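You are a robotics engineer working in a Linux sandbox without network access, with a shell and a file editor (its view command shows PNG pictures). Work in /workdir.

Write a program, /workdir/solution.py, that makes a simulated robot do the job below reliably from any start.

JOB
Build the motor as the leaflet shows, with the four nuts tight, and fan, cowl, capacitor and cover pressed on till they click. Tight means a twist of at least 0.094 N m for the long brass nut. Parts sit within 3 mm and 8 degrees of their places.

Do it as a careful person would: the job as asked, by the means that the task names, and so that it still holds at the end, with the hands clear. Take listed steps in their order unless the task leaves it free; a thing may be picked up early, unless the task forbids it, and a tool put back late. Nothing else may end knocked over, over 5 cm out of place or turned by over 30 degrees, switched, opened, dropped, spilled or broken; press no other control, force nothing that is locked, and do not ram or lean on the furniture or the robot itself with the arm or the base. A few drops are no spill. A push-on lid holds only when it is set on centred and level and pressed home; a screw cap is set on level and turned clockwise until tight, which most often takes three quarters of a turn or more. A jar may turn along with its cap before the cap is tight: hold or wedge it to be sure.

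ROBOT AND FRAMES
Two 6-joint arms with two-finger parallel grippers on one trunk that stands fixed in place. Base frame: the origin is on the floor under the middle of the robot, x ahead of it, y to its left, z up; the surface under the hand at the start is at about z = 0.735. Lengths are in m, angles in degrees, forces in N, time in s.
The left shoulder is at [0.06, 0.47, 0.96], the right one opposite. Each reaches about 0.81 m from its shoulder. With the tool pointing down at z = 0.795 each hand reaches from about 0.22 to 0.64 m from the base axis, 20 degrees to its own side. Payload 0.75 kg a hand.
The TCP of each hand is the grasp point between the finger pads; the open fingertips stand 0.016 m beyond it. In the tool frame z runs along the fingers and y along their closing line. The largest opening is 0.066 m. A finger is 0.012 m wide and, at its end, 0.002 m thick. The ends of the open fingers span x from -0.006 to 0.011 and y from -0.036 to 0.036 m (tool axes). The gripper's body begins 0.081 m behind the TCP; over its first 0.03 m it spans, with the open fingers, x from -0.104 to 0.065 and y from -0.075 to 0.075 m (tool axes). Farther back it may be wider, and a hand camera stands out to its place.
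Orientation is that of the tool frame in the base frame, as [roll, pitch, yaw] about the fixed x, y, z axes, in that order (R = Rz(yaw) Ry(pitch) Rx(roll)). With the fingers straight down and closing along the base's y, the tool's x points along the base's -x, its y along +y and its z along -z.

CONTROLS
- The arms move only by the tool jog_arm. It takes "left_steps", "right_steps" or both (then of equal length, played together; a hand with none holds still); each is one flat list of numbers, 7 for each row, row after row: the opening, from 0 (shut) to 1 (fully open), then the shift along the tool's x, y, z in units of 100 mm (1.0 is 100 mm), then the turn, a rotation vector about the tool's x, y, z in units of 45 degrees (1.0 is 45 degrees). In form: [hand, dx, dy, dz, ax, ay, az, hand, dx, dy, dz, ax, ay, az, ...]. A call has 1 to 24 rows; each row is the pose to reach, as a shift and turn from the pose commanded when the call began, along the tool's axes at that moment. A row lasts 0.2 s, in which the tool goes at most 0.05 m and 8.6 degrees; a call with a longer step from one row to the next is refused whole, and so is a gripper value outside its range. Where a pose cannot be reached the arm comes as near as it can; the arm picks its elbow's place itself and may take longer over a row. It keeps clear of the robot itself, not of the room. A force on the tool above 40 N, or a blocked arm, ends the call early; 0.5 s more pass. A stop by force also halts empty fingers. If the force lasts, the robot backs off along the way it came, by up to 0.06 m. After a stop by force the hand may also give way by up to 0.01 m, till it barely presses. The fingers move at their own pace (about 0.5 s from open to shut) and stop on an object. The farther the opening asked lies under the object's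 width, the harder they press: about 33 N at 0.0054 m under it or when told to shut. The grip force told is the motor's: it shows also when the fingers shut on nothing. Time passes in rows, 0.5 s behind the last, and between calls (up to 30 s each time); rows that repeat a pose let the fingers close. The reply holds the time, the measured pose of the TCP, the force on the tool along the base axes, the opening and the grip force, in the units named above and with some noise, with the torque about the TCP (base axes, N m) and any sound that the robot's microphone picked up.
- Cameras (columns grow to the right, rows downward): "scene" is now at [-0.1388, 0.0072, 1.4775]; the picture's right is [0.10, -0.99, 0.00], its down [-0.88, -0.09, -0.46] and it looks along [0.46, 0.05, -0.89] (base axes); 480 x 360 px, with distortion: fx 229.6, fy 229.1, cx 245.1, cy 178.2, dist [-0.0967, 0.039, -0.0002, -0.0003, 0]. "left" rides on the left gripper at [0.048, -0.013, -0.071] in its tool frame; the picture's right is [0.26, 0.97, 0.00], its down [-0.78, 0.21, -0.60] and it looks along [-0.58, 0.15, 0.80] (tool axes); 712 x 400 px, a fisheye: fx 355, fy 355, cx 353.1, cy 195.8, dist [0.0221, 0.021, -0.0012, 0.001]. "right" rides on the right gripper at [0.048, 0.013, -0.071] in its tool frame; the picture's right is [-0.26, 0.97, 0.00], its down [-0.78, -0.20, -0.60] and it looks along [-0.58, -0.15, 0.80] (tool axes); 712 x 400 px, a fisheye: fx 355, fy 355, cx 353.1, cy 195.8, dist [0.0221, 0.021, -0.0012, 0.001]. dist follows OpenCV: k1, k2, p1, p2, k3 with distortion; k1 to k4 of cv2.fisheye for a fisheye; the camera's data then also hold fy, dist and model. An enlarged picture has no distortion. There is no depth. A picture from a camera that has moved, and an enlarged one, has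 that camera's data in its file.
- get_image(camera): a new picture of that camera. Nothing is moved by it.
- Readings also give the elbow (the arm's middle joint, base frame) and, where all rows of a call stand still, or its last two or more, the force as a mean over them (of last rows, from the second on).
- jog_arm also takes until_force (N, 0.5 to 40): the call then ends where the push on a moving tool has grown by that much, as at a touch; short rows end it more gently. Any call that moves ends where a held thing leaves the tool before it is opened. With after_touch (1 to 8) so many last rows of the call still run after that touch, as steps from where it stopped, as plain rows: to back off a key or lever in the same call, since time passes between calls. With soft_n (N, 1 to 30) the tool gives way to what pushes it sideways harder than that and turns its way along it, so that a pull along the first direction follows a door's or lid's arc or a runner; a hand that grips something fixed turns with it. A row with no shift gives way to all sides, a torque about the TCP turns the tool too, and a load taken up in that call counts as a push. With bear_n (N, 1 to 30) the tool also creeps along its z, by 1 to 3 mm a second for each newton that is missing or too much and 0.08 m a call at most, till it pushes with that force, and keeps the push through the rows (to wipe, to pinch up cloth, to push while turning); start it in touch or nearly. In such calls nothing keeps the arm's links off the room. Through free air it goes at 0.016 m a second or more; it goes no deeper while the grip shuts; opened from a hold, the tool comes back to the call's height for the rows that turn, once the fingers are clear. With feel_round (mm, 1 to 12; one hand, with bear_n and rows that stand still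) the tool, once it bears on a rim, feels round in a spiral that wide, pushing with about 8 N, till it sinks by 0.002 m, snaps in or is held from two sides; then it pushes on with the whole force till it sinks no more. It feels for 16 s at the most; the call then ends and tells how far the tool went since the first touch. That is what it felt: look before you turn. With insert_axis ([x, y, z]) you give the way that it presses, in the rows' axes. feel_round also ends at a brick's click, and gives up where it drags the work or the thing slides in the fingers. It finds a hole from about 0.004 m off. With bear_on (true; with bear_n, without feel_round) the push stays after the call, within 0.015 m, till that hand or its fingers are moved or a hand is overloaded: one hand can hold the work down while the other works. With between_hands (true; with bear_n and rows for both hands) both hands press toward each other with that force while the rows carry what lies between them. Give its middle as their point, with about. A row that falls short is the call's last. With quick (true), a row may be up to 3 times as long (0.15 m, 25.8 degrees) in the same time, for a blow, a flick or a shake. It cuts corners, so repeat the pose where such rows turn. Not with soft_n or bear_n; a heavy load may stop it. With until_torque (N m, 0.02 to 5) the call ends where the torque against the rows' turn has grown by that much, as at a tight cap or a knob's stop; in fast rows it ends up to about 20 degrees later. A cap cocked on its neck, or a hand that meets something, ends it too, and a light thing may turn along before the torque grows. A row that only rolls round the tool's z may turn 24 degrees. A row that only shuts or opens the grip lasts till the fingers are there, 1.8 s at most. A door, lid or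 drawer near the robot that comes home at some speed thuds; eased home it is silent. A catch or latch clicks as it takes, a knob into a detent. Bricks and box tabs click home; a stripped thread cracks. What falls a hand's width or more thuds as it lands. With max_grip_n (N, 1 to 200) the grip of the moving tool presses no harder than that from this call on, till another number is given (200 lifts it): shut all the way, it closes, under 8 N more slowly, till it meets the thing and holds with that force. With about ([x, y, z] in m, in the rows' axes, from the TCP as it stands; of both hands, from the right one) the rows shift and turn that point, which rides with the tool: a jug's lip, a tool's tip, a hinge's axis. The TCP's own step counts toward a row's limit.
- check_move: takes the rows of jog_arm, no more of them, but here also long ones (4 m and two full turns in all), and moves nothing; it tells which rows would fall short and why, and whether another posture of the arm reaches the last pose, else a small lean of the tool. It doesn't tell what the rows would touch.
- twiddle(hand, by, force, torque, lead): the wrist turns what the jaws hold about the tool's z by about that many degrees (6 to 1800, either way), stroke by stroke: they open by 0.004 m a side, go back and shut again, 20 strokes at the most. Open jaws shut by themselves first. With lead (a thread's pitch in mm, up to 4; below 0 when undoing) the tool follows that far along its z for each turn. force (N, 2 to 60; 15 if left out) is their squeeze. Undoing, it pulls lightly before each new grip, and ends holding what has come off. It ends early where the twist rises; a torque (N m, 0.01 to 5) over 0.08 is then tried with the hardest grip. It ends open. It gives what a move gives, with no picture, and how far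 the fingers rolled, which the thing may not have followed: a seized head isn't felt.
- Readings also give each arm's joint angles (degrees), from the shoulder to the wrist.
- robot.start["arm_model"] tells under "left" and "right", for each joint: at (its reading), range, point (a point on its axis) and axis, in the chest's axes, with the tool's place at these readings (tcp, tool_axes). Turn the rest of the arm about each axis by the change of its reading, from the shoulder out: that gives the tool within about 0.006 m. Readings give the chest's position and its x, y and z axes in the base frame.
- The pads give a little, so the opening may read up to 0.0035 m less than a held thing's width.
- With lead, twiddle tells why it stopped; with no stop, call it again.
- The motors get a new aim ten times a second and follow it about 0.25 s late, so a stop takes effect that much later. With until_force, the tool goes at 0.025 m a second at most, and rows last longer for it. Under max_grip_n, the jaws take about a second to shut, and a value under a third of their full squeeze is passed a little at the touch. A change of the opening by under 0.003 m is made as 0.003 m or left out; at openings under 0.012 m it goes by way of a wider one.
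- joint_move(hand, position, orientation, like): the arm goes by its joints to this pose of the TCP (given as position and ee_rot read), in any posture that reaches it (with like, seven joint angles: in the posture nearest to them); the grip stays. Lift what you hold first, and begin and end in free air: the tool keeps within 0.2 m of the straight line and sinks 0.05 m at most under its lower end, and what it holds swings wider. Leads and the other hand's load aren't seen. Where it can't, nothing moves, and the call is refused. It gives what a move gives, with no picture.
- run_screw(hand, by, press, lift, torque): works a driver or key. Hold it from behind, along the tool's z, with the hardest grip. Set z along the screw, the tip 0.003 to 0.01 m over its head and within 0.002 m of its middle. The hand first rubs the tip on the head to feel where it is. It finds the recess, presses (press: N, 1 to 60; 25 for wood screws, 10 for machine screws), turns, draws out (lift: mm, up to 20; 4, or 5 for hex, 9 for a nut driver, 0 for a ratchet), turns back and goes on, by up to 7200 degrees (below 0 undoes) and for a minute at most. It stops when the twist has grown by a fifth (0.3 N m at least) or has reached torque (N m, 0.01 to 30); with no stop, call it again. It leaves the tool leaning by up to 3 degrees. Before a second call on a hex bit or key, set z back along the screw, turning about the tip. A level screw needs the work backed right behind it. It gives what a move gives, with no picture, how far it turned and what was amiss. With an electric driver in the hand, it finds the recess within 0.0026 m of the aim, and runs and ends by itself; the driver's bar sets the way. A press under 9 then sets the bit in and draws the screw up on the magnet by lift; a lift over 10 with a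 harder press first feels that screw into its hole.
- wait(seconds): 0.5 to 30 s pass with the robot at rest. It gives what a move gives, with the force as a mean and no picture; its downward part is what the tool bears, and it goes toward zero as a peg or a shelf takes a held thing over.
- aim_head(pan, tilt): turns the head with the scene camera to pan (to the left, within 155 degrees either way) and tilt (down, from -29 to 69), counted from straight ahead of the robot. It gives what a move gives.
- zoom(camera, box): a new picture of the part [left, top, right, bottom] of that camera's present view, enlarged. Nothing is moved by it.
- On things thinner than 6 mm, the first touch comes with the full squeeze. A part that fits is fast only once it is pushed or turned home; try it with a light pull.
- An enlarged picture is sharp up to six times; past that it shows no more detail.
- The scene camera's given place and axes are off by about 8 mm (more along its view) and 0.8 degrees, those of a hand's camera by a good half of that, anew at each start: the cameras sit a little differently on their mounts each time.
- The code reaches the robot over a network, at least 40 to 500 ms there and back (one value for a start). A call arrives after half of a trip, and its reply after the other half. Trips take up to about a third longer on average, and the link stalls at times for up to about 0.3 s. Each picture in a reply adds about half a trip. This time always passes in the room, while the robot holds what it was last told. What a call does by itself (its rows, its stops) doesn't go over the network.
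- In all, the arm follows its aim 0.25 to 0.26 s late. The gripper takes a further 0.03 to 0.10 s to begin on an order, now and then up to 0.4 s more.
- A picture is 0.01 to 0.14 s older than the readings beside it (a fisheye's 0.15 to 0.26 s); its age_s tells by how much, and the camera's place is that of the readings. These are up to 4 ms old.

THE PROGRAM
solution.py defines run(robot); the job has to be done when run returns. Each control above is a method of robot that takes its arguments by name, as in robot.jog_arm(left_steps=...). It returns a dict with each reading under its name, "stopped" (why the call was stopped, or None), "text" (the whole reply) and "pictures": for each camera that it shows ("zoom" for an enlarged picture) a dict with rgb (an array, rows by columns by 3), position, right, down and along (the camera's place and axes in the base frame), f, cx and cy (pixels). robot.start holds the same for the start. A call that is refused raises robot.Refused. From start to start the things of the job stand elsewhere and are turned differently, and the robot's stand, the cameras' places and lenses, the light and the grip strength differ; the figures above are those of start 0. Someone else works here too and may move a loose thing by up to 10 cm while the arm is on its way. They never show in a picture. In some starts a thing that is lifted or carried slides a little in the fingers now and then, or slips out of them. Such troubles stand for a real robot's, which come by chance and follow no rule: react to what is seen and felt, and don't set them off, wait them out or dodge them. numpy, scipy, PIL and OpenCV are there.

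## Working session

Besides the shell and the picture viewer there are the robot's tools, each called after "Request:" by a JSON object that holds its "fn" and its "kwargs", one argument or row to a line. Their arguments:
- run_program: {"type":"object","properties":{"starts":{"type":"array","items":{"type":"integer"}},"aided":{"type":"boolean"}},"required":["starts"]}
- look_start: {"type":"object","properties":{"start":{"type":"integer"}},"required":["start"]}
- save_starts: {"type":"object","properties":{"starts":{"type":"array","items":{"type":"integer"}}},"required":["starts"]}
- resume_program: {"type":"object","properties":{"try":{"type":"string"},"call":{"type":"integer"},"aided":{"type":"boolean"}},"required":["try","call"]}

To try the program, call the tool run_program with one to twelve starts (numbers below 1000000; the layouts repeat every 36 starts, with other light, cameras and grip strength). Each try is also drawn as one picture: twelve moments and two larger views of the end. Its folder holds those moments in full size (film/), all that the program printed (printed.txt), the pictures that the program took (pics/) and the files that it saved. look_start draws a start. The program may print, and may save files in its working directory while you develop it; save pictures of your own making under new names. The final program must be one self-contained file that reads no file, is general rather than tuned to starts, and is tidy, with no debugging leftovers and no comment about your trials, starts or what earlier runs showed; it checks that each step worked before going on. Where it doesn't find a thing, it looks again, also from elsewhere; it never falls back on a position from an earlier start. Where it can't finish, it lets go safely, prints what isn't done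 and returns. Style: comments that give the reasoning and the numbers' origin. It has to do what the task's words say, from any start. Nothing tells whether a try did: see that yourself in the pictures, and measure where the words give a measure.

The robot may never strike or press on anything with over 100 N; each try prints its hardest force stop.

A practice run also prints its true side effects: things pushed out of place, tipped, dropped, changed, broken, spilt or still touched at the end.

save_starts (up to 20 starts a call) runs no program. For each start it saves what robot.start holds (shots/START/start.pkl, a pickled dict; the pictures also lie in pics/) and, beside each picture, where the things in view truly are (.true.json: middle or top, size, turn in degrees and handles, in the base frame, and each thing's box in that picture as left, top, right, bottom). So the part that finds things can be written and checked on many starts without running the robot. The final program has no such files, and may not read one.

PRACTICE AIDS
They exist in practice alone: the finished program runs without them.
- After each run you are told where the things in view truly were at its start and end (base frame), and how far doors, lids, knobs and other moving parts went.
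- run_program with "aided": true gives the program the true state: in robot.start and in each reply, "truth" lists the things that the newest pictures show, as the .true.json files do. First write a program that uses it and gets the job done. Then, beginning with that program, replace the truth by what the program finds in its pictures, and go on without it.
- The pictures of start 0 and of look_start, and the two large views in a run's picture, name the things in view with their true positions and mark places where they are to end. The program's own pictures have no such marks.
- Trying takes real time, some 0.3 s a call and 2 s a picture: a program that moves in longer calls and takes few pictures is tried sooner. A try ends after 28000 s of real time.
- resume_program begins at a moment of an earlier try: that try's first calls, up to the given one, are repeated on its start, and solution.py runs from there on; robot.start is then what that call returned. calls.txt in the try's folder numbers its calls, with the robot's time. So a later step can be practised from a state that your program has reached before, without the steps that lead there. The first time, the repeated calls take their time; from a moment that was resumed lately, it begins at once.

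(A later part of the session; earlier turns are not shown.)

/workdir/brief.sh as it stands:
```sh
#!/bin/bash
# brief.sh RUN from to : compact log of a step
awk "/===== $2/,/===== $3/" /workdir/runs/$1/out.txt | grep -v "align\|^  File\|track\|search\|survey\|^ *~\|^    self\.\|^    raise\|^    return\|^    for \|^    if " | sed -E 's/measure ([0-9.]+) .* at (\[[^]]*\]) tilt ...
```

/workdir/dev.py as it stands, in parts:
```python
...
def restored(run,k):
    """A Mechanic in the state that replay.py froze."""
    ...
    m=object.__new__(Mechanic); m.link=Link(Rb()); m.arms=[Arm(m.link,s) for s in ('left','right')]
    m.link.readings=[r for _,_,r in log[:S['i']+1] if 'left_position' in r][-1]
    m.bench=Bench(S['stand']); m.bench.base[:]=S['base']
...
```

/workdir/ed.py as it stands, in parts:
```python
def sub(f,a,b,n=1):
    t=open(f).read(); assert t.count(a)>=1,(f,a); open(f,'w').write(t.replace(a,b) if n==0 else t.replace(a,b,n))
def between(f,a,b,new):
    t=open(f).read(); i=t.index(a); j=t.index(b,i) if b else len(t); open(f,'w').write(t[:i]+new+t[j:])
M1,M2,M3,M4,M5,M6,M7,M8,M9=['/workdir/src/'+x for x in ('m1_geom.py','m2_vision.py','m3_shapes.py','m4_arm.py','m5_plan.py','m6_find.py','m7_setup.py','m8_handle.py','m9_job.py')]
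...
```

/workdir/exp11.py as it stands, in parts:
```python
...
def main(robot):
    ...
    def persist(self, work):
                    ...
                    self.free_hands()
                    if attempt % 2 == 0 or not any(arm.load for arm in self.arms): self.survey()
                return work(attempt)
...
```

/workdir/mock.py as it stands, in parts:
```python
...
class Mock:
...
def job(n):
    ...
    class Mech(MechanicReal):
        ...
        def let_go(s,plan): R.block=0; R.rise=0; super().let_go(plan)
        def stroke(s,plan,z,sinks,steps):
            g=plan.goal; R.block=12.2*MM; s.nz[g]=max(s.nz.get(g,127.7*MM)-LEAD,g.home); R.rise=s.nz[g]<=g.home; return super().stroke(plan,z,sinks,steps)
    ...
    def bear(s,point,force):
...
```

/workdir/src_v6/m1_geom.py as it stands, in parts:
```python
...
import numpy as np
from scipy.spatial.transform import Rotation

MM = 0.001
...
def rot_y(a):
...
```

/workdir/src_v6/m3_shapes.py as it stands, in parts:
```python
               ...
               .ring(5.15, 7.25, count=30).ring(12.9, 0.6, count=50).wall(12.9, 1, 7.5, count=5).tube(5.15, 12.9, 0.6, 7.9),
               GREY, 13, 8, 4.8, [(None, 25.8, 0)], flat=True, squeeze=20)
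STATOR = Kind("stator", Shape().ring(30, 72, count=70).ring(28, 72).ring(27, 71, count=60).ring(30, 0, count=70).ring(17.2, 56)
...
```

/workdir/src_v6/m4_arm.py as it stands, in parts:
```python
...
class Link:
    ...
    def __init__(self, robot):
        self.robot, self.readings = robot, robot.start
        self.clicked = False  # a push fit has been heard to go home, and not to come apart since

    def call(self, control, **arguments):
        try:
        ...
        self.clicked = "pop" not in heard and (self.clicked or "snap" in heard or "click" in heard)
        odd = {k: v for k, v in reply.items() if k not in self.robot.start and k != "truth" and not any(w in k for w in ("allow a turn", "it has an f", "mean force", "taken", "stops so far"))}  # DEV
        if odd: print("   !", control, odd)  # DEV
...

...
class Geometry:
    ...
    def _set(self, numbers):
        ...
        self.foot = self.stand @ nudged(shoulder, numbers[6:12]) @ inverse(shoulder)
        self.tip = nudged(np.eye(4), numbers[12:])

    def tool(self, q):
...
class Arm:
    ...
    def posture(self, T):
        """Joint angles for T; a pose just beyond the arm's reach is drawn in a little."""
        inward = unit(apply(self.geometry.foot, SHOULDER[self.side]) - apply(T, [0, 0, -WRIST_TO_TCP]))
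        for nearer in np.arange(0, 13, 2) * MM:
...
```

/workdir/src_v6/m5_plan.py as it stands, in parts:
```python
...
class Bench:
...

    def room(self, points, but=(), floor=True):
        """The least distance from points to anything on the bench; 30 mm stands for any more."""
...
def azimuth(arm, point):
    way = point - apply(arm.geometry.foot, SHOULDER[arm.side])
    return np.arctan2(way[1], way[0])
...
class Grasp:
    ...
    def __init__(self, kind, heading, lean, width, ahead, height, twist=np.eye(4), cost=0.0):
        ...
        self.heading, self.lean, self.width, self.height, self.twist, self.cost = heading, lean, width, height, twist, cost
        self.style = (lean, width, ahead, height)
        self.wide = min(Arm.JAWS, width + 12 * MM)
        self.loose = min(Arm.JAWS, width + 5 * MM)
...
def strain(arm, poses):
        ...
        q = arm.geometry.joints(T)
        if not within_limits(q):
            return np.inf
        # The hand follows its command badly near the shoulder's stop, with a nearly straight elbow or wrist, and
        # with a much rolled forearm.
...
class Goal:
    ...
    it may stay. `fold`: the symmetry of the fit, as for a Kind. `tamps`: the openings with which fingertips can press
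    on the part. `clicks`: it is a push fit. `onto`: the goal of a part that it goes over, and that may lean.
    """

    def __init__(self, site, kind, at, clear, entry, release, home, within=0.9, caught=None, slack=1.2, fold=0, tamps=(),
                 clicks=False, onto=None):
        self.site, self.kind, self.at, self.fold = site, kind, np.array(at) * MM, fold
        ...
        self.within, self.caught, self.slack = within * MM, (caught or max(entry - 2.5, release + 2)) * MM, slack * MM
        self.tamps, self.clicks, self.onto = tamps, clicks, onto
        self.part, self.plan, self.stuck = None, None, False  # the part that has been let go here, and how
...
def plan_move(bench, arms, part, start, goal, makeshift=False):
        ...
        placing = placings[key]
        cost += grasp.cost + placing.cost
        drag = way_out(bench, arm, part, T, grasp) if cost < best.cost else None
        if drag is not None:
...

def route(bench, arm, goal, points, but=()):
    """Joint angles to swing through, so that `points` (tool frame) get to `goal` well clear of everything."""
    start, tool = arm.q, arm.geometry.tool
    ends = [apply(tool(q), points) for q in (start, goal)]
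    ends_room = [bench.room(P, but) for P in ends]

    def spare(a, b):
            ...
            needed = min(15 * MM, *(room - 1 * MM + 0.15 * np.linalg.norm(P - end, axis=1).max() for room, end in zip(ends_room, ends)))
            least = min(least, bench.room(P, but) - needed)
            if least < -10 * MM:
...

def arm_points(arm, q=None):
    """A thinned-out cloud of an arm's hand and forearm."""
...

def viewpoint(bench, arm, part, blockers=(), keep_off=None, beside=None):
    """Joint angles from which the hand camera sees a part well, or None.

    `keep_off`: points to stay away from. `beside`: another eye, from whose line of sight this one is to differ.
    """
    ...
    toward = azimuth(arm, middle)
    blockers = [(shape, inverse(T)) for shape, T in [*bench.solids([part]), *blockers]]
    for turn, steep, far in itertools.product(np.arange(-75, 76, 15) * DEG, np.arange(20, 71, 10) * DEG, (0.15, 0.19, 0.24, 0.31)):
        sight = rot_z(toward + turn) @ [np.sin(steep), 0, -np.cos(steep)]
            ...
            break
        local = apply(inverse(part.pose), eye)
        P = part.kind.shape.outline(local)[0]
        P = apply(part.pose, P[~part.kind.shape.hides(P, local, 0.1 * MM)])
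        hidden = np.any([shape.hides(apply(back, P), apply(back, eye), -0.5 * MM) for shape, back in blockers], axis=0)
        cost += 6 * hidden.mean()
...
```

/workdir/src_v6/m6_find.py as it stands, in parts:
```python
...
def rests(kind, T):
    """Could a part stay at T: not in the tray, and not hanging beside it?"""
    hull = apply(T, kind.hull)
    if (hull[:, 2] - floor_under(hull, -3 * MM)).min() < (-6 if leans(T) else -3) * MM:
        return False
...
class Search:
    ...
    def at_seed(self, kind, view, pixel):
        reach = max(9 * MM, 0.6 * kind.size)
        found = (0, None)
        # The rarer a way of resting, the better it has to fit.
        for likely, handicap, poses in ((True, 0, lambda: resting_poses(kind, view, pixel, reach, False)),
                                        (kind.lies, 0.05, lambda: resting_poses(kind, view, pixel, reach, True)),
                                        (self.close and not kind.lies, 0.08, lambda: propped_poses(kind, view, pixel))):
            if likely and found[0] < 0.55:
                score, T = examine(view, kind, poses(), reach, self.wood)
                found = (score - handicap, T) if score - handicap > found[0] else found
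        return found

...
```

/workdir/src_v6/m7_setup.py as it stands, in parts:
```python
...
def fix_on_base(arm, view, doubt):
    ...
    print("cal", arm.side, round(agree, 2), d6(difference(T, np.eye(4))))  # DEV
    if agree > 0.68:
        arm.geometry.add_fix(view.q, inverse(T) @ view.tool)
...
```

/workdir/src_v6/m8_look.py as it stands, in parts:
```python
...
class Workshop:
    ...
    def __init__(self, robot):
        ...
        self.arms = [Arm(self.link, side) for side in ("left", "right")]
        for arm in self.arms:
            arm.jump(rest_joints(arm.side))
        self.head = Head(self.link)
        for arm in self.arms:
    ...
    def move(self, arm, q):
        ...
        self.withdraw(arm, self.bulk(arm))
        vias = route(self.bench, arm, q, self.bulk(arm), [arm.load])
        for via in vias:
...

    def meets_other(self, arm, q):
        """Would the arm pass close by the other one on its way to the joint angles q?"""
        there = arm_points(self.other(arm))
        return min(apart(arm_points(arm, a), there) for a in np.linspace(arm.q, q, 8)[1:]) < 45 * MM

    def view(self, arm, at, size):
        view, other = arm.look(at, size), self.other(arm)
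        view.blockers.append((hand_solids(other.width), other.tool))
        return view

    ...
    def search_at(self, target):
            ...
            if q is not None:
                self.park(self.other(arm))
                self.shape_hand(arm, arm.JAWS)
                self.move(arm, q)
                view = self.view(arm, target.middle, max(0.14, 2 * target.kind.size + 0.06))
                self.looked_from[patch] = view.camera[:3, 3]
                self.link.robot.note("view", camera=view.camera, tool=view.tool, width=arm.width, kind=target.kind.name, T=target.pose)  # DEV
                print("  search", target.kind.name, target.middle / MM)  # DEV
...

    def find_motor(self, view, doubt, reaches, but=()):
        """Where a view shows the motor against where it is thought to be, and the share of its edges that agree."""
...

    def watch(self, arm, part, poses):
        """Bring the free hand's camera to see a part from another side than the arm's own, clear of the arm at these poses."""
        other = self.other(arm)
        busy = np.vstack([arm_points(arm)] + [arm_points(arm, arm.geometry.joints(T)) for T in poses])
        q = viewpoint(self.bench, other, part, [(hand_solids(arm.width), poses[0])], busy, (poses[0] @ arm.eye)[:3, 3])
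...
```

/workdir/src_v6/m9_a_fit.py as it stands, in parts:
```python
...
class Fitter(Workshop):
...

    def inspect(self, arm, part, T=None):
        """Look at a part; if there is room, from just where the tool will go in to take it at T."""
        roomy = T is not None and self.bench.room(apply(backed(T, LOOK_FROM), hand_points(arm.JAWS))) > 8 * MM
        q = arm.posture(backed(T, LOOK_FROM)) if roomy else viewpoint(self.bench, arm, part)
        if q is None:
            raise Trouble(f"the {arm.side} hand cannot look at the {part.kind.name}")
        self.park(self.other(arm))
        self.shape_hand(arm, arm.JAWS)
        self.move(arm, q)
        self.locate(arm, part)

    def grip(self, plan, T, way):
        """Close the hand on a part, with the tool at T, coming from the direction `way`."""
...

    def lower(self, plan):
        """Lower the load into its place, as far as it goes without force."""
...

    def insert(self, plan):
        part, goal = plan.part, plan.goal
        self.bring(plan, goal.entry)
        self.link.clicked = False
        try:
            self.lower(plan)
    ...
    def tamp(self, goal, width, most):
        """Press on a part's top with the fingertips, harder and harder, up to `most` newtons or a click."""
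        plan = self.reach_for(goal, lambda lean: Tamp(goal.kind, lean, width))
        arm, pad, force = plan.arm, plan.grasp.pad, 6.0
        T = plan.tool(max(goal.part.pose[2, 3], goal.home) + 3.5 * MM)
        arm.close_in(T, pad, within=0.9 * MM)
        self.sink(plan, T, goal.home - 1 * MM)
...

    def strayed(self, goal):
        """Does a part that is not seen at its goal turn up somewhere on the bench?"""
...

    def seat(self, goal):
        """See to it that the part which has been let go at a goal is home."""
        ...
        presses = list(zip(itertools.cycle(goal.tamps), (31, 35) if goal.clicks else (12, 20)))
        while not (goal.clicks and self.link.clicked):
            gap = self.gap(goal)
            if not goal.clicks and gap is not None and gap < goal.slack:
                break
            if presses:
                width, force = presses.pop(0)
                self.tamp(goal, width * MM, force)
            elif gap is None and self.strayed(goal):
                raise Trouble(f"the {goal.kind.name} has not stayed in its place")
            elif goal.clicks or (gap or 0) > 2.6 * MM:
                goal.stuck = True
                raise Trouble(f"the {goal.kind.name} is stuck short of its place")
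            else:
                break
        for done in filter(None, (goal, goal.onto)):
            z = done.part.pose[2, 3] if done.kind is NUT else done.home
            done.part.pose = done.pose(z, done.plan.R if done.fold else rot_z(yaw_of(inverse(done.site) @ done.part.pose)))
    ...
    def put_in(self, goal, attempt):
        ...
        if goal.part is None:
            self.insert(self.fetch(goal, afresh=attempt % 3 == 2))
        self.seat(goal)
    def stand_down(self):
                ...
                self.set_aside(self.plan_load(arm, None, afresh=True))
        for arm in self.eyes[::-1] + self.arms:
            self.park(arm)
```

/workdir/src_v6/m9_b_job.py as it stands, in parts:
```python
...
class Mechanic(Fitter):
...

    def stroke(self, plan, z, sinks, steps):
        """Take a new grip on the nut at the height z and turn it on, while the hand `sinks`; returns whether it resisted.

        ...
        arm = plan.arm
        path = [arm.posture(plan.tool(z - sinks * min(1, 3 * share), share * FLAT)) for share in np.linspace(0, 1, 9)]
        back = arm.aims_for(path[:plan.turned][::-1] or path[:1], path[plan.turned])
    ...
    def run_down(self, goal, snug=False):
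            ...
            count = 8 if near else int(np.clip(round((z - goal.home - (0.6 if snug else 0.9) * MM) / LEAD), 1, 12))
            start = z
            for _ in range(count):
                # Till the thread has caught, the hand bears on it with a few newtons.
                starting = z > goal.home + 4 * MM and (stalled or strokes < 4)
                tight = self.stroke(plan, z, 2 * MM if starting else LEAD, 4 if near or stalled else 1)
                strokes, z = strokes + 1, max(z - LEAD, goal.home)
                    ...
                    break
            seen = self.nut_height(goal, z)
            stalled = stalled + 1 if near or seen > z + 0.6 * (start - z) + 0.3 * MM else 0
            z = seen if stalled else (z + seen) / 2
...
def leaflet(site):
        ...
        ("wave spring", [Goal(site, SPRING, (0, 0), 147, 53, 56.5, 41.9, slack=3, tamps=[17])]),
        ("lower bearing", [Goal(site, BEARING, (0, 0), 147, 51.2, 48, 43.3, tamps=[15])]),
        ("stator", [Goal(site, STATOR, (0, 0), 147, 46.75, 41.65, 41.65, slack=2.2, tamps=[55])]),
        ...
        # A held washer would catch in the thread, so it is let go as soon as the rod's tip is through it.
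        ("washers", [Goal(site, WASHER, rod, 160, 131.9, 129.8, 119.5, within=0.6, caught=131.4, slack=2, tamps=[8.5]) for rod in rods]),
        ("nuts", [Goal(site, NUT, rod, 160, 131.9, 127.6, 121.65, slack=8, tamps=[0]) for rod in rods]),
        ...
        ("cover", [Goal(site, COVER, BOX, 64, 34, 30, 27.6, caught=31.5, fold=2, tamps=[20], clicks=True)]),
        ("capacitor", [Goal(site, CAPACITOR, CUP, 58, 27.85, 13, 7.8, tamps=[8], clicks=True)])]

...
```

```bash
cd /workdir && cat > tmp/e1.py <<'EOF'
from ed import *
import re
# --- shoulder position as an attribute
sub(M4,"""        self.tip = nudged(np.eye(4), numbers[12:])
""","""        self.shoulder, self.tip = apply(self.foot, SHOULDER[self.side]), nudged(np.eye(4), numbers[12:])
""")
for f in (M4,M5,M8):
    t=open(f).read()
    t=t.replace("apply(self.geometry.foot, SHOULDER[self.side])","self.geometry.shoulder").replace("apply(arm.geometry.foot, SHOULDER[arm.side])","arm.geometry.shoulder")
    open(f,'w').write(t)
# --- sounds
sub(M4,"""        self.clicked = False  # a push fit has been heard to go home, and not to come apart since
""","""        self.clicked = False  # a push fit has been heard to go home, and not to come apart since
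        self.thudded = False  # something has been heard to land after a long fall
""")
sub(M4,"""        odd = {k""","""        self.thudded |= "thud" in heard
        odd = {k""")
# --- 1: near the shoulder
sub(M5,"""        if not within_limits(q):
            return np.inf
        # The hand follows""","""        if not within_limits(q) or np.linalg.norm((T[:3, 3] - arm.geometry.shoulder)[:2]) < 0.16:  # or it would meet its own arm
            return np.inf
        # The hand follows""")
# --- 2: the other arm as an obstacle
between(M5,"def arm_points(arm, q=None):","def viewpoint(",'''def hidden_share(bench, part, eye, blockers=()):
    """How much of a part's outline other things hide from an eye."""
    local = apply(inverse(part.pose), eye)
    P = part.kind.shape.outline(local)[0]
    P = apply(part.pose, P[~part.kind.shape.hides(P, local, 0.1 * MM)])
    return np.any([shape.hides(apply(inverse(T), P), apply(inverse(T), eye), -0.5 * MM)
                   for shape, T in [*bench.solids([part]), *blockers]], axis=0).mean()


''')
sub(M5,"""    blockers = [(shape, inverse(T)) for shape, T in [*bench.solids([part]), *blockers]]
""","")
between(M5,"        local = apply(inverse(part.pose), eye)\n        P = part.kind.shape.outline(local)[0]\n        P = apply(part.pose, P[~part.kind.shape.hides(P, local, 0.1 * MM)])\n        hidden",None,
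'''        cost += 6 * hidden_share(bench, part, eye, blockers)
        if cost < best[0] and bench.room(apply(T, hand)) > 20 * MM:
            q = arm.geometry.joints(T)
            if keep_off is None or apart(arm_balls(arm, q), keep_off) > 55 * MM and passes(arm, rest_joints(arm.side), q, keep_off):
                best = (cost, q)
    return best[1]
''')
sub(M5,"`keep_off`: points to stay away from.","`keep_off`: balls to stay away from, also on the way from rest.")
sub(M5,'''def route(bench, arm, goal, points, but=()):
    """Joint angles to swing through, so that `points` (tool frame) get to `goal` well clear of everything."""
    start, tool = arm.q, arm.geometry.tool
    ends = [apply(tool(q), points) for q in (start, goal)]
    ends_room = [bench.room(P, but) for P in ends]
''','''OPEN_HAND = hand_points(Arm.JAWS)[::12]


def arm_balls(arm, q=None):
    """An arm's hand and forearm as balls: a middle and a radius each."""
    q = arm.q if q is None else q
    tool = arm.geometry.tool(q)
    forearm = apply(tool, [0, 0, -WRIST_TO_TCP]) - np.linspace(0, FOREARM, 12)[:, None] * (rot_z(q[0]) @ rot_y(q[1] + q[2]) @ UP)
    return np.vstack([np.c_[apply(tool, OPEN_HAND), np.zeros(len(OPEN_HAND))], np.c_[forearm, np.full(12, 30 * MM)]])


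def apart(A, B):
    return (cdist(A[:, :3], B[:, :3]) - A[:, 3:] - B[:, 3]).min()


def passes(arm, start, end, balls):
    """Does an arm keep well clear of these balls as it swings from one set of joint angles to another?"""
    return all(apart(arm_balls(arm, q), balls) > 45 * MM for q in np.linspace(start, end, 13)[1:])


def route(bench, arm, goal, points, other):
    """Joint angles to swing through, so that `points` (tool frame) get to `goal` well clear of the bench and the `other` arm."""
    start, tool, balls = arm.q, arm.geometry.tool, arm_balls(other)

    def room_at(q):
        return min(bench.room(apply(tool(q), points), [arm.load]), apart(arm_balls(arm, q), balls) - 20 * MM)

    ends, ends_room = [apply(tool(q), points) for q in (start, goal)], [room_at(start), room_at(goal)]
''')
sub(M5,"least = min(least, bench.room(P, but) - needed)","least = min(least, room_at(q) - needed)")
sub(M1,"from scipy.spatial.transform","from scipy.spatial.distance import cdist\nfrom scipy.spatial.transform")
sub(M8,"vias = route(self.bench, arm, q, self.bulk(arm), [arm.load])","vias = route(self.bench, arm, q, self.bulk(arm), self.other(arm))")
between(M8,"    def meets_other(self, arm, q):","    def view(self",'''    def meets_other(self, arm, q):
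        """Would the arm pass close by the other one on its way to the joint angles q?"""
        return not passes(arm, arm.q, q, arm_balls(self.other(arm)))

    def park_both(self):
        for arm in sorted(self.arms, key=lambda arm: self.meets_other(arm, rest_joints(arm.side))):
            self.park(arm)

''')
sub(M8,"""        for arm in self.arms:
            self.park(arm)
        placed =""","""        self.park_both()
        placed =""")
sub(M8,"busy = np.vstack([arm_points(arm)] + [arm_points(arm, arm.geometry.joints(T)) for T in poses])","busy = np.vstack([arm_balls(arm)] + [arm_balls(arm, arm.geometry.joints(T)) for T in poses])")
sub(MA,"""        for arm in self.eyes[::-1] + self.arms:
            self.park(arm)""","""        self.park_both()""")
# --- survey tolerates a failed look
sub(M8,"""                self.park(self.other(arm))
                self.shape_hand(arm, arm.JAWS)
                self.move(arm, q)
                view = self.view(arm, target.middle, max(0.14, 2 * target.kind.size + 0.06))
                self.looked_from[patch] = view.camera[:3, 3]
""","""                self.looked_from[patch] = (arm.geometry.tool(q) @ arm.eye)[:3, 3]
                try:
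                    self.look_from(arm, q)
                except Trouble as trouble:
                    print(trouble)
                    continue
                view = self.view(arm, target.middle, max(0.14, 2 * target.kind.size + 0.06))
""")
sub(M8,"""    def view(self, arm, at, size):""","""    def look_from(self, arm, q):
        self.park(self.other(arm))
        self.shape_hand(arm, arm.JAWS)
        self.move(arm, q)

    def view(self, arm, at, size):""")
sub(M8,"""                self.park(self.other(arm))
                self.move(arm, q)
                self.track_motor(arm)""","""                self.look_from(arm, q)
                self.track_motor(arm)""")
# --- 6: inspect
between(MA,"    def inspect(self","    def grip(self",'''    def inspect(self, arm, part, T=None):
        """Look at a part; if there is room and a clear sight, from just where the tool will go in to take it at T."""
        before = None if T is None else backed(T, LOOK_FROM)
        handy = (T is not None and self.bench.room(apply(before, hand_points(arm.JAWS))) > 8 * MM
                 and hidden_share(self.bench, part, (before @ arm.eye)[:3, 3]) < 0.25)
        q = arm.posture(before) if handy else viewpoint(self.bench, arm, part)
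        if q is None:
            raise Trouble(f"the {arm.side} hand cannot look at the {part.kind.name}")
        self.look_from(arm, q)
        self.locate(arm, part)

''')
# --- 3
sub(MB,"Goal(site, CAPACITOR, CUP, 58, 27.85, 13, 7.8, tamps=[8], clicks=True)","Goal(site, CAPACITOR, CUP, 58, 27.85, 13, 7.8, caught=18, tamps=[8], clicks=True)")
sub(M3,"GREY, 13, 8, 4.8, [(None, 25.8, 0)], flat=True, squeeze=20)","GREY, 13, 8, 4.8, [(None, 25.8, 0)], flat=True)")
EOF
python3 - < tmp/e1.py && grep -n "arm_points\|geometry.foot" src/* mock.py; cat tmp/rp42.txt
```

```text
mock.py:28:            if len(s.arms)==2: s.minapart=min(s.minapart,(apart(*[arm_points(a,s.q[a.side]) for a in s.arms.values()]),s.t))
```

```bash
cd /workdir && sed -i 's/arm_points(a,/arm_balls(a,/' mock.py && cat > tmp/e2.py <<'EOF'
from ed import *
# --- 4, 9: easing thin parts in
between(MA,"    def lower(self, plan):","    def insert(self",'''    def ease_in(self, plan, T):
        """Go down from T with a thin ring, which gives way in the fingers so easily that only the cameras can tell
        whether it enters; returns whether it has."""
        part, goal, gone = plan.part, plan.goal, 0.0
        for _ in range(3):
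            step = self.height(plan) - goal.release
            plan.arm.run_along(T, -UP, np.linspace(gone, gone + step, 4) / MM)
            gone, slid = gone + step, self.sight_load(plan)
            # A tilted washer still falls down its rod, but a tilted bearing jams in its seat.
            if np.linalg.norm((part.pose - goal.pose(0))[:2, 3]) > 1.5 * MM or part.kind is BEARING and tilt_of(part.pose) > 5 * DEG:
                return False
            if part.pose[2, 3] < goal.caught or slid > 1.2 * MM:
                break
        return part.pose[2, 3] < goal.caught

    def lower(self, plan):
        """Lower the load into its place, as far as it goes without force."""
        arm, part, goal = plan.arm, plan.part, plan.goal
        # If it is held up again and again, the aim is tried a little to each side.
        nudges = [np.array([x, y, 0]) * MM for x, y in ((0, 0), (0, 0), (1, 0), (-1, 0), (0, 1), (0, -1))]
        attitude, slid = plan.tool(0)[:3, :3], self.sight_load(plan)
        aim = self.lean_of(goal.onto)
        for attempt in range(9):
            if slid > 4 * MM or np.linalg.norm(rot_vector(plan.tool(0)[:3, :3] @ attitude.T)) > 6 * DEG:
                raise Trouble(f"the {part.kind.name} has shifted in the fingers")
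            T = shifted(plan.tool(max(goal.entry + 2.5 * MM, goal.release)), aim + nudges[0] * (not goal.gently))
            arm.close_in(T, arm.held[:3, 3])
            slid = self.sight_load(plan)
            off = part.pose[:3, 3] - goal.pose(0)[:3, 3] - aim - nudges[0] * (not goal.gently)
            if np.linalg.norm(off[:2]) > goal.within + 0.15 * attempt * MM:
                continue
            if goal.gently:
                if self.ease_in(plan, T):
                    return
            else:
                down = self.sink(plan, T, goal.release)
                if down or self.height(plan) < goal.caught:
                    if goal.release == goal.home or not down:
                        arm.bear(plan.grasp.pad, 0)
                    return
            arm.glide(shifted(T, (HOVER - 2.5 * MM) * UP), 6 * MM)
            nudges, slid, aim = nudges[1:] + nudges[:1], self.sight_load(plan), self.lean_of(goal.onto)
        raise Trouble(f"the {part.kind.name} does not go in")

''')
sub(M5,"""`onto`: the goal of a part that it goes over, and that may lean.""","""`onto`: the goal of a part that it goes over, and that may lean.
    `gently`: it is eased in by sight, not by feel.""")
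sub(M5,"clicks=False, onto=None):","clicks=False, onto=None, gently=False):")
sub(M5,"self.tamps, self.clicks, self.onto = tamps, clicks, onto","self.tamps, self.clicks, self.onto, self.gently = tamps, clicks, onto, gently")
sub(MB,"147, 51.2, 48, 43.3, tamps=[15])","147, 51.2, 48, 43.3, tamps=[15], gently=True)")
sub(MB,"""[Goal(site, WASHER, rod, 160, 131.9, 129.8, 119.5, within=0.6, caught=131.4, slack=2, tamps=[8.5]) for rod in rods]),""",
"""[Goal(site, WASHER, rod, 160, 131.9, 129.8, 119.5, within=0.6, caught=131.2, slack=2, tamps=[8.5], gently=True)
                     for rod in rods]),""")
sub(MA,"        self.link.clicked = False\n","        self.link.clicked = self.link.thudded = False\n")
# --- 3: seat
between(MA,"        while not (goal.clicks and self.link.clicked):","        for done in filter",'''        while not (goal.clicks and self.link.clicked):
            gap, fell, self.link.thudded = self.gap(goal), self.link.thudded, False
            # Thin rings are hard to make out in their places, and come to no harm by a press; other parts may topple.
            if (fell or gap is None and not (presses and goal.kind.height < 9 * MM)) and self.strayed(goal, fell and gap is None):
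                raise Trouble(f"the {goal.kind.name} has not stayed in its place")
            if not goal.clicks and gap is not None and gap < goal.slack:
                break
            if presses:
                width, force = presses.pop(0)
                self.tamp(goal, width * MM, force)
            elif goal.clicks or (gap or 0) > 2.6 * MM:
                goal.stuck = True
                raise Trouble(f"the {goal.kind.name} is stuck short of its place")
            else:
                break
''')
between(MA,"    def strayed(self, goal):","    def seat(self",'''    def strayed(self, goal, surely):
        """Has a part left its goal? Unless it `surely` has, it has to turn up somewhere on the bench."""
        part, missing = goal.part, self.bench.missing(goal.kind)
        self.bench.parts.remove(part)
        try:
            self.survey()
        finally:
            if surely or self.bench.missing(goal.kind) <= missing:
                goal.part = None
            else:
                self.bench.parts.append(part)
        return goal.part is None

''')
# --- 9: tamp the high side
sub(MA,'''        plan = self.reach_for(goal, lambda lean: Tamp(goal.kind, lean, width))
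        arm, pad, force = plan.arm, plan.grasp.pad, 6.0
        T = plan.tool(max(goal.part.pose[2, 3], goal.home) + 3.5 * MM)
''','''        askew, rise = (inverse(goal.site) @ goal.part.pose)[:2, 2], goal.kind.radius * np.sin(tilt_of(goal.part.pose))
        if goal.kind is BEARING and goal.gently and tilt_of(goal.part.pose) > 4 * DEG:  # jammed askew: press its high side
            goal, width = copy.copy(goal), 0
            goal.at = goal.at - 0.55 * goal.kind.radius * unit(askew)
        plan = self.reach_for(goal, lambda lean: Tamp(goal.kind, lean, width))
        arm, pad, force = plan.arm, plan.grasp.pad, 6.0
        T = plan.tool(max(goal.part.pose[2, 3], goal.home) + rise + 3.5 * MM)
''')
sub(MA,"""        if agree""","""        if agree""")
# --- 7c, 10
sub(MA,"if attempt % 2 == 0 or not any(arm.load for arm in self.arms):","if not any(arm.load for arm in self.arms):")
sub('/workdir/exp11.py',"if attempt % 2 == 0 or not any(arm.load for arm in self.arms):","if not any(arm.load for arm in self.arms):")
sub(MA,"afresh=attempt % 3 == 2))","afresh=attempt % 3 == 2 and goal.kind is not ROTOR))  # which cannot stand")
# --- 7a
sub(M5,"""        cost += grasp.cost + placing.cost
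""","""        # A hold by a chord, or on a much tilted part, is good for a short way only.
        cost += grasp.cost + placing.cost + 8 * (not isinstance(goal, Spot) and grasp.shaky)
""")
sub(M5,"""        self.style = (lean, width, ahead, height)
""","""        self.style, self.shaky = (lean, width, ahead, height), ahead != 0 or abs(lean) > 61 * DEG and kind.weight > 3
""")
EOF
python3 - < tmp/e2.py; cat tmp/rp42.txt; ./brief.sh 019_start42 stator cover 110
```

```text
===== stator t=298 call 161
plan t=298 stator left lean 75 head -90 cost 19.6 drag [-76.7 117.1 0. ] ahead -2.6|L [(0.39), (0.62), (0.05), (0.18)] [ 5.1 0.3 -3.2] at [162.8 11.9 -2.9] tilt 17.3
plan t=325 stator left lean 70 head -90 cost 18.3 drag [-76.8 117.0 0. ] ahead -2.6|G [-1.1 -0.2 -0.8] w 59.2 force 33.3|m 0.4 [ 85.8 133.1 15.5] 13.9|m 0.6 [ 97.8 118.1 21.9] 11.6
carry stator left lean 70 head -90 cost 4.3 ahead -2.6|m 0.2 [ 3.9 1.7 77.4 ] 1.1|m 0.6 [ 5.8 5.8 76.5] 8.1
t=374 the stator has shifted in the fingers|m 0.7 [ 5.7 5.5 142.3 ] 6.8
carry stator left lean 70 head -90 cost 3.8 ahead -2.6|m 0.7 [ 2.4 1.5 75.3] 0.8
t=391 something is in the left hand's way|! jog_arm {'heard': 'thud', 'stopped in row 17 (left hand)': 'the held thing left the tool; the commanded pose
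t=400 the stator has slipped out of the fingers|L [(0.74)] [-0.1 0.5 -0.4] at [-80.5 256.4 29.0] tilt 89.4
t=500 no stator is to be had|FAILED stator Trouble('no stator is to be had')|Traceback (most recent call last):|<run_path>.Trouble: no stator is to be had||===== cover t=533 call 244|
```

```bash
cd /workdir && cat > tmp/e3.py <<'EOF'
from ed import *
between(M8,"    def find_motor(self, view","    def watch(self",'''    def find_motor(self, view, doubt, reaches, but=(), sought=0.0):
        """Where a view shows the motor against where it is thought to be, and the share of its edges that agree.

        With `sought`, it is first slid over the picture by up to so many metres.
        """
        hands, motor, X = view.blockers, self.bench.motor(but), np.eye(4)
        view.blockers = hands + [(part.kind.shape, part.pose) for part in self.bench.parts if not part.fitted or part in but]
        if sought:
            turned = [self.bench.base @ pose(R=rot_z(turn * DEG)) @ inverse(self.bench.base) for turn in range(-12, 13, 3)]
            X, _ = seek(view, motor, turned, sought, max(1.2 * MM, sought / 40))
        found = fit([(view, motor)], X, doubt, reaches) if len(view.outline(motor, X)[0]) > 60 else (X, 0.0)
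        view.blockers = hands
        return found

    def track_motor(self, arm):
        view, doubt = self.view(arm, apply(self.bench.base, 60 * MM * UP), 0.22), spread(3, 0.3, 0.1, 2)
        X, agree = self.find_motor(view, doubt, WIDE)
        if 0 < agree < 0.45:
            far, better = self.find_motor(view, doubt, WIDE, sought=25 * MM)
            print("   wide %.2f %.2f" % (agree, better), d6(difference(far, np.eye(4))))  # DEV
            if better > agree + 0.12:
                X, agree = far, better
        print("   track %.2f" % agree, d6(difference(X, np.eye(4))), "base", self.bench.base[:2, 3] / MM)  # DEV
        if agree > 0.42 and (np.linalg.norm(X[:2, 3]) > 0.8 * MM or abs(yaw_of(X)) > 0.5 * DEG):
            self.bench.shift_motor(pose(X[:3, 3] * [1, 1, 0], rot_z(yaw_of(X))))

''')
sub(MB,"def stroke(self, plan, z, sinks, steps):","def stroke(self, plan, z, shift, steps):")
sub(MB,"while the hand `sinks`; returns","while the hand goes by `shift`; returns")
sub(MB,"arm.posture(plan.tool(z - sinks * min(1, 3 * share), share * FLAT))","arm.posture(shifted(plan.tool(z, share * FLAT), shift * min(1, 3 * share)))")
sub(MB,"""            start = z
""","""            # The arm's friction makes each stroke nudge the motor the same way, so the hand leans against its drift.
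            start, drift = z, self.bench.base[:3, 3]
            pull = -unit(drift) * np.clip(0.6 * (np.linalg.norm(drift) - 1.5 * MM), 0, 2 * MM)
""")
sub(MB,"tight = self.stroke(plan, z, 2 * MM if starting else LEAD, 4 if near or stalled else 1)","tight = self.stroke(plan, z, -2 * MM * UP if starting else pull - LEAD * UP, 4 if near or stalled else 1)")
sub(MB,"""            seen = self.nut_height(goal, z)
""","""            self.track_motor(plan.arm)
            seen = self.nut_height(goal, z)
""")
# --- 8, 12
sub(M5,'''    def room(self, points, but=(), floor=True):''','''    def prop_near(self, points, reach):
        """Is there anything within reach of these points that a part could lean on, be it the tray's edge?"""
        return ((floor_under(points, reach) == 0).any() and (floor_under(points, -reach) < 0).any()
                or any(shape.distance(apply(inverse(T), points), 2 * reach).min() < reach for shape, T in self.solids() + self.fixed[1:2]))

    def room(self, points, but=(), floor=True):''')
sub(M6,"""        found = (0, None)
""","""        found, foot = (0, None), view.on_level(pixel, kind.radius / 3) * [1, 1, 0] + 2 * MM * UP
        propped = self.close and not kind.lies and self.bench.prop_near(foot, kind.size + 5 * MM)
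""")
sub(M6,"(self.close and not kind.lies, 0.08,","(propped, 0.08,")
sub(M6,"""                found = (score - handicap, T) if score - handicap > found[0] else found
""","""                if score - handicap > found[0] and (not leans(T) or self.bench.prop_near(apply(T, kind.hull), 5 * MM)):
                    found = (score - handicap, T)
""")
sub(M6,"""    hull = apply(T, kind.hull)
    if (hull[:, 2] - floor_under(hull, -3 * MM)).min() < (-6 if leans(T) else -3) * MM:""","""    hull = apply(T, kind.hull)
    if lies(T) and not kind.lies or (hull[:, 2] - floor_under(hull, -3 * MM)).min() < (-6 if leans(T) else -3) * MM:""")
sub(M6,"Could a part stay at T: not in the tray, and not hanging beside it?","Could a part stay at T: not on its edge, not in the tray, and not hanging beside it?")
EOF
python3 - < tmp/e3.py; sed -i 's/def stroke(s,plan,z,sinks,steps)/def stroke(s,plan,z,sinks,steps)/' mock.py; cat tmp/rp42.txt; cat surv.py | head -40; cat tmp/t3.py
```

```text
019_start42 0 185 the stator has shifted in the fingers
  t=374 the stator has shifted in the fingers
019_start42 1 197 something is in the left hand's way
  t=391 something is in the left hand's way
019_start42 2 200 the stator has slipped out of the fingers
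from dev import *
STARTS=[0,2,3,4,5,6,8,9,10,11,12,13]
def data(s):
    log,notes=load2(f'017_start{s}'); D={'scene':[],'hand':[]}
    for n in notes:
        if n[1]=='M': D['M']=n[2]['M']
        if n[1] in('whole','base','scene'):
            v=View(list(log[n[0]][2]['pictures'].values())[0])
            if n[1]=='scene': D['scene'].append(v)
            else: D[n[1]]=v
        if n[1]=='hand': D['hand'].append(noted_view(log,n))
    D['truth']=log[0][2]['truth']; D['log']=log
    return D
from dev import *
src=open('devlog.py').read(); exec(src[src.index('def describe'):])
m,S,log,notes=restored('018_start7',0); goal=leaflet(m.bench.base)[7][1][3]; nut=m.bench.loose(NUT)[0]
for yaw in range(0,60,10):
    nut.pose=pose(nut.pose[:3,3],rot_z(yaw*DEG)); t=time.time(); p=plan_job(m.bench,m.arms,[nut],goal,8); print(yaw,p and describe(p),p and (round(yaw_of(p.grasp.twist)/DEG),np.degrees(p.arm.geometry.joints(p.pick))),'%.1f'%(time.time()-t))
```

```bash
cd /workdir && grep -n "t=" runs/019_start40/printed.txt | head; grep "=====" runs/019_start40/out.txt; (timeout 570 python3 replay.py 019_start40 1150 > tmp/rp40.txt 2>&1); cat tmp/rp42.txt tmp/rp40.txt | grep "^019"
```

```text
1:  t=228 the fingers missed the bearing
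2:  t=299 no bearing is to be seen
3:  t=605 the fingers missed the bearing
4:  t=684 no bearing is to be seen
5:  t=748 no bearing is to be seen
6:  t=814 no bearing is to be seen
8:  t=916 the washer has shifted in the fingers
9:  t=931 the washer has shifted in the fingers
10:  t=1893 the nut does not go in
11:  t=2036 the nut does not go in
===== wave spring t=128 call 82
===== lower bearing t=171 call 111
===== stator t=407 call 231
===== rotor t=504 call 272
===== upper bearing t=573 call 322
===== top end shield t=823 call 433
===== washers t=875 call 468
===== nuts t=1487 call 798
===== slinger ring t=2429 call 1500
===== fan t=2603 call 1586
===== cowl t=2712 call 1662
===== cover t=2793 call 1718
===== capacitor t=2886 call 1775
019_start42 0 185 the stator has shifted in the fingers
019_start42 1 197 something is in the left hand's way
019_start42 2 200 the stator has slipped out of the fingers
019_start42 3 242 no stator is to be had
019_start40 0 128 the fingers missed the bearing
019_start40 1 166 no bearing is to be seen
019_start40 2 336 the fingers missed the bearing
019_start40 3 373 no bearing is to be seen
019_start40 4 401 no bearing is to be seen
019_start40 5 431 no bearing is to be seen
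019_start40 6 486 the washer has shifted in the fingers
019_start40 7 501 the washer has shifted in the fingers
019_start40 8 1050 the nut does not go in
019_start40 9 1150 end
```

```bash
cd /workdir && cat > tmp/t4.py <<'EOF'
from dev import *
src=open('devlog.py').read(); exec(src[src.index('def describe'):])
m,S,log,notes=restored('019_start40',8)
# track views: zoom calls without a following 'view' note
vi={n[0] for n in notes if n[1]=='view'}
for i in range(900,1200):
    n,k,r=log[i]
    if n=='zoom' and i not in vi and k['camera']!='scene':
        arm=[a for a in m.arms if a.side==k['camera']][0]
        m.link.readings=[r_ for _,_,r_ in log[:i+1] if 'left_position' in r_][-1]
        m.link.picture=lambda *a: r['pictures']['zoom']
        b=m.bench.base.copy(); t=time.time(); print(i,arm.side); m.track_motor(arm); print('   ->',m.bench.base[:2,3]/MM,yaw_of(m.bench.base)/DEG,'%.1f s'%(time.time()-t))
        m.bench.shift_motor(b@inverse(m.bench.base))
        print([ (t['name'],t.get('middle') or t.get('top'),t.get('turn')) for t in r['truth'] if 'base' in t['name']][:1])
print([ (t['name'],t.get('middle') or t.get('top'),t.get('turn')) for t in log[0][2]['truth'] if 'base' in t['name']][:1])
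m,S,log,notes=restored('019_start42',3)
st=m.bench.loose(STATOR)[0]; print(st.pose,[ (p.kind.name,(p.middle/MM).round()) for p in m.bench.loose() if np.linalg.norm(p.middle-st.middle)<0.13])
print([a.geometry.shoulder for a in m.arms])
for mk in (False,True):
    from collections import Counter
    C=Counter()
    for g in grasps(STATOR,st.pose,mk):
        T=st.pose@g.twist@g.tool; arm=m.arms[0]
        if strain(arm,[T])==np.inf: C['strain']+=1; continue
        hand=hand_points(g.wide); at=apply(T,hand)
        fl=(at[:,2]-floor_under(at)).min(); own=STATOR.shape.distance(apply(g.tool,hand)).min(); room=m.bench.room(at,[st],floor=False)
        print(mk,round(g.lean/DEG),round(g.heading/DEG),'%.1f floor %.1f own %.1f room %.1f'%(g.height/MM,fl/MM,own/MM,room/MM),approach(m.bench,arm,st,T,g)) if round(g.lean/DEG)%20==0 and not mk else 0
    print(C)
EOF
python3 - < tmp/t4.py 2>&1 | cut -c1-200 | head -90
```

```text
numpy/linalg/_linalg.py:2828: RuntimeWarning: overflow encountered in multiply
  s = (x.conj() * x).real
/workdir/src/m2_vision.py:61: RuntimeWarning: overflow encountered in matmul
  self.hulls += [np.c_[hull[:, :3] @ R.T, hull[:, 3] + hull[:, :3] @ R.T @ p] for hull in other.hulls]
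/workdir/src/m2_vision.py:68: RuntimeWarning: overflow encountered in multiply
  out -= (out * T).sum(1, keepdims=True) * T
/workdir/src/m2_vision.py:68: RuntimeWarning: invalid value encountered in multiply
  out -= (out * T).sum(1, keepdims=True) * T
/workdir/src/m2_vision.py:70: RuntimeWarning: invalid value encountered in divide
  out /= far
/workdir/src/m2_vision.py:77: RuntimeWarning: overflow encountered in square
  flat = D[:, 0] ** 2 + D[:, 1] ** 2
/workdir/src/m2_vision.py:81: RuntimeWarning: overflow encountered in multiply
  mid = -(ox * D[:, 0] + oy * D[:, 1]) / flat
/workdir/src/m2_vision.py:81: RuntimeWarning: invalid value encountered in divide
  mid = -(ox * D[:, 0] + oy * D[:, 1]) / flat
/workdir/src/m2_vision.py:82: RuntimeWarning: overflow encountered in multiply
  miss = (ox * ox + oy * oy) / flat - mid * mid
/workdir/src/m2_vision.py:82: RuntimeWarning: invalid value encountered in divide
  miss = (ox * ox + oy * oy) / flat - mid * mid
/workdir/src/m2_vision.py:82: RuntimeWarning: invalid value encountered in subtract
  miss = (ox * ox + oy * oy) / flat - mid * mid
/workdir/src/m2_vision.py:90: RuntimeWarning: overflow encountered in matmul
  speed = D @ hull[:, :3].T
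/workdir/src/m2_vision.py:91: RuntimeWarning: overflow encountered in matmul
  t = (hull[:, 3] - skin - P @ hull[:, :3].T) / np.where(np.abs(speed) < 1e-12, 1e-12, speed)
/workdir/src/m2_vision.py:91: RuntimeWarning: invalid value encountered in divide
  t = (hull[:, 3] - skin - P @ hull[:, :3].T) / np.where(np.abs(speed) < 1e-12, 1e-12, speed)
/workdir/src/m2_vision.py:91: RuntimeWarning: invalid value encountered in subtract
  t = (hull[:, 3] - skin - P @ hull[:, :3].T) / np.where(np.abs(speed) < 1e-12, 1e-12, speed)
<stdin>:13: RuntimeWarning: overflow encountered in matmul
/workdir/src/m5_plan.py:75: RuntimeWarning: invalid value encountered in matmul
  self.base[:] = X @ self.base
/workdir/src/m5_plan.py:78: RuntimeWarning: invalid value encountered in matmul
  part.pose = X @ part.pose
913 left
   track 0.59 [ 3.51 -2.47  0.21] [-0.01  0.06 -1.58] base [0.39 0.01]
   -> [ 3.9  -2.47] -1.8847983272917477 0.1 s
[]
919 left
   track 0.72 [ 3.76 -2.45  0.44] [ 0.03 -0.02 -1.03] base [0.39 0.01]
   -> [ 4.15 -2.44] -1.3378917824327792 0.1 s
[]
936 right
   wide 0.19 0.54 [ 4.15 -2.13  0.12] [ 0.18  0.   -0.86]
   track 0.54 [ 4.15 -2.13  0.12] [ 0.18  0.   -0.86] base [0.39 0.01]
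   -> [ 4.54 -2.12] -1.1635170507768589 0.6 s
[]
938 right
   wide 0.19 0.58 [ 3.57 -2.9  -0.07] [ 0.12  0.   -0.93]
   track 0.58 [ 3.57 -2.9  -0.07] [ 0.12  0.   -0.93] base [0.39 0.01]
   -> [ 3.96 -2.89] -1.2395760423516426 0.6 s
[]
946 right
   wide 0.18 0.56 [ 3.48 -2.87 -0.45] [ 0.08 -0.   -0.89]
   track 0.56 [ 3.48 -2.87 -0.45] [ 0.08 -0.   -0.89] base [0.39 0.01]
   -> [ 3.87 -2.86] -1.1928389429887871 0.8 s
[]
954 right
   wide 0.23 0.52 [ 3.18 -3.27 -0.56] [ 0.08  0.01 -0.97]
   track 0.52 [ 3.18 -3.27 -0.56] [ 0.08  0.01 -0.97] base [0.39 0.01]
   -> [ 3.56 -3.26] -1.2715676715649704 0.7 s
[]
959 right
   wide 0.21 0.54 [ 4.3  -2.04  0.6 ] [ 0.14  0.01 -0.8 ]
   track 0.54 [ 4.3  -2.04  0.6 ] [ 0.14  0.01 -0.8 ] base [0.39 0.01]
   -> [ 4.69 -2.03] -1.1093952379778589 0.6 s
[]
967 right
   wide 0.19 0.55 [ 3.38 -2.78 -0.55] [ 0.07  0.   -0.92]
   track 0.55 [ 3.38 -2.78 -0.55] [ 0.07  0.   -0.92] base [0.39 0.01]
   -> [ 3.77 -2.77] -1.2212117723658207 0.7 s
[]
971 right
   wide 0.20 0.38 [ 4.92 -0.95  0.38] [ 0.02  0.01 -0.52]
   track 0.38 [ 4.92 -0.95  0.38] [ 0.02  0.01 -0.52] base [0.39 0.01]
   -> [0.39 0.01] -0.30476762043628214 0.7 s
[]
979 right
   wide 0.20 0.58 [ 3.79 -2.87 -0.1 ] [ 0.11 -0.01 -0.92]
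   track 0.58 [ 3.79 -2.87 -0.1 ] [ 0.11 -0.01 -0.92] base [0.39 0.01]
   -> [ 4.17 -2.86] -1.2245139122496569 0.7 s
[]
984 right
   wide 0.18 0.60 [ 3.21 -2.99 -0.01] [ 0.09  0.02 -0.93]
   track 0.60 [ 3.21 -2.99 -0.01] [ 0.09  0.02 -0.93] base [0.39 0.01]
   -> [ 3.59 -2.99] -1.2326476369921129 0.7 s
[]
992 right
   wide 0.19 0.59 [ 3.86 -2.59 -0.21] [ 0.11 -0.02 -0.88]
```

```bash
cd /workdir && (sed -n 1,2p tmp/t4.py; sed -n '/019_start42/,$p' tmp/t4.py) > tmp/t5.py; python3 - < tmp/t5.py 2>&1 | cut -c1-250 | head -70
```

```text
[[-0.96 -0.    0.27 -0.08]
 [ 0.27 -0.01  0.96  0.26]
 [ 0.    1.    0.01  0.03]
 [ 0.    0.    0.    1.  ]] [('stator', array([-71., 291.,  29.]))]
[array([-0.43,  0.47,  0.21]), array([-0.43, -0.47,  0.21])]
False -140 82 46.8 floor 6.9 own 3.0 room -4.9 (np.float64(inf), False)
False -140 90 46.8 floor 9.8 own 3.0 room -6.6 (np.float64(inf), False)
False -140 98 46.8 floor 6.8 own 3.0 room -6.6 (np.float64(inf), False)
False -120 82 46.8 floor 20.9 own 3.0 room -4.6 (np.float64(inf), False)
False -120 90 46.8 floor 25.4 own 3.0 room -6.7 (np.float64(inf), False)
False -120 98 46.8 floor 20.9 own 3.0 room -6.5 (np.float64(inf), False)
False -100 82 46.8 floor 22.3 own 3.0 room -3.4 (np.float64(inf), False)
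False -100 90 46.8 floor 26.8 own 3.0 room -5.6 (np.float64(inf), False)
False -100 98 46.8 floor 22.3 own 3.0 room -6.6 (np.float64(inf), False)
False -80 82 46.8 floor 22.4 own 3.0 room -1.8 (np.float64(inf), False)
False -80 90 46.8 floor 26.9 own 3.0 room -5.5 (np.float64(inf), False)
False -80 98 46.8 floor 22.3 own 3.0 room -6.6 (np.float64(inf), False)
False -60 82 46.8 floor 20.9 own 3.0 room -1.2 (np.float64(inf), False)
False -60 90 46.8 floor 25.4 own 3.0 room -3.9 (np.float64(inf), False)
False -60 98 46.8 floor 20.8 own 3.0 room -5.6 (np.float64(inf), False)
False -40 82 46.8 floor 19.8 own 3.0 room -1.1 (np.float64(inf), False)
False -40 90 46.8 floor 24.3 own 3.0 room -2.5 (np.float64(inf), False)
False -40 98 46.8 floor 19.7 own 3.0 room -4.7 (np.float64(inf), False)
False 40 262 46.8 floor 12.5 own 3.0 room -10.0 (np.float64(inf), False)
False 40 270 46.8 floor 12.9 own 3.0 room -9.8 (np.float64(inf), False)
False 40 278 46.8 floor 9.9 own 3.0 room -9.8 (np.float64(inf), False)
False 60 262 46.8 floor 21.0 own 3.0 room -1.4 (np.float64(inf), False)
False 60 270 46.8 floor 25.5 own 3.0 room -3.8 (np.float64(inf), False)
False 60 278 46.8 floor 21.0 own 3.0 room -5.8 (np.float64(inf), False)
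False 80 262 46.8 floor 22.4 own 3.0 room -1.7 (np.float64(inf), False)
False 80 270 46.8 floor 27.0 own 3.0 room -5.4 (np.float64(inf), False)
False 80 278 46.8 floor 22.4 own 3.0 room -6.8 (np.float64(inf), False)
False 100 262 46.8 floor 22.2 own 3.0 room -3.5 (np.float64(inf), False)
False 100 270 46.8 floor 26.8 own 3.0 room -5.8 (np.float64(inf), False)
False 100 278 46.8 floor 22.2 own 3.0 room -6.7 (np.float64(inf), False)
False 120 262 46.8 floor 20.7 own 3.0 room -4.7 (np.float64(inf), False)
False 120 270 46.8 floor 25.3 own 3.0 room -6.7 (np.float64(inf), False)
False 120 278 46.8 floor 20.7 own 3.0 room -6.5 (np.float64(inf), False)
False 140 262 46.8 floor 19.7 own 3.0 room -5.1 (np.float64(inf), False)
False 140 270 46.8 floor 24.2 own 3.0 room -6.6 (np.float64(inf), False)
False 140 278 46.8 floor 19.6 own 3.0 room -6.6 (np.float64(inf), False)
Counter({'strain': 3})
Counter({'strain': 7})
```

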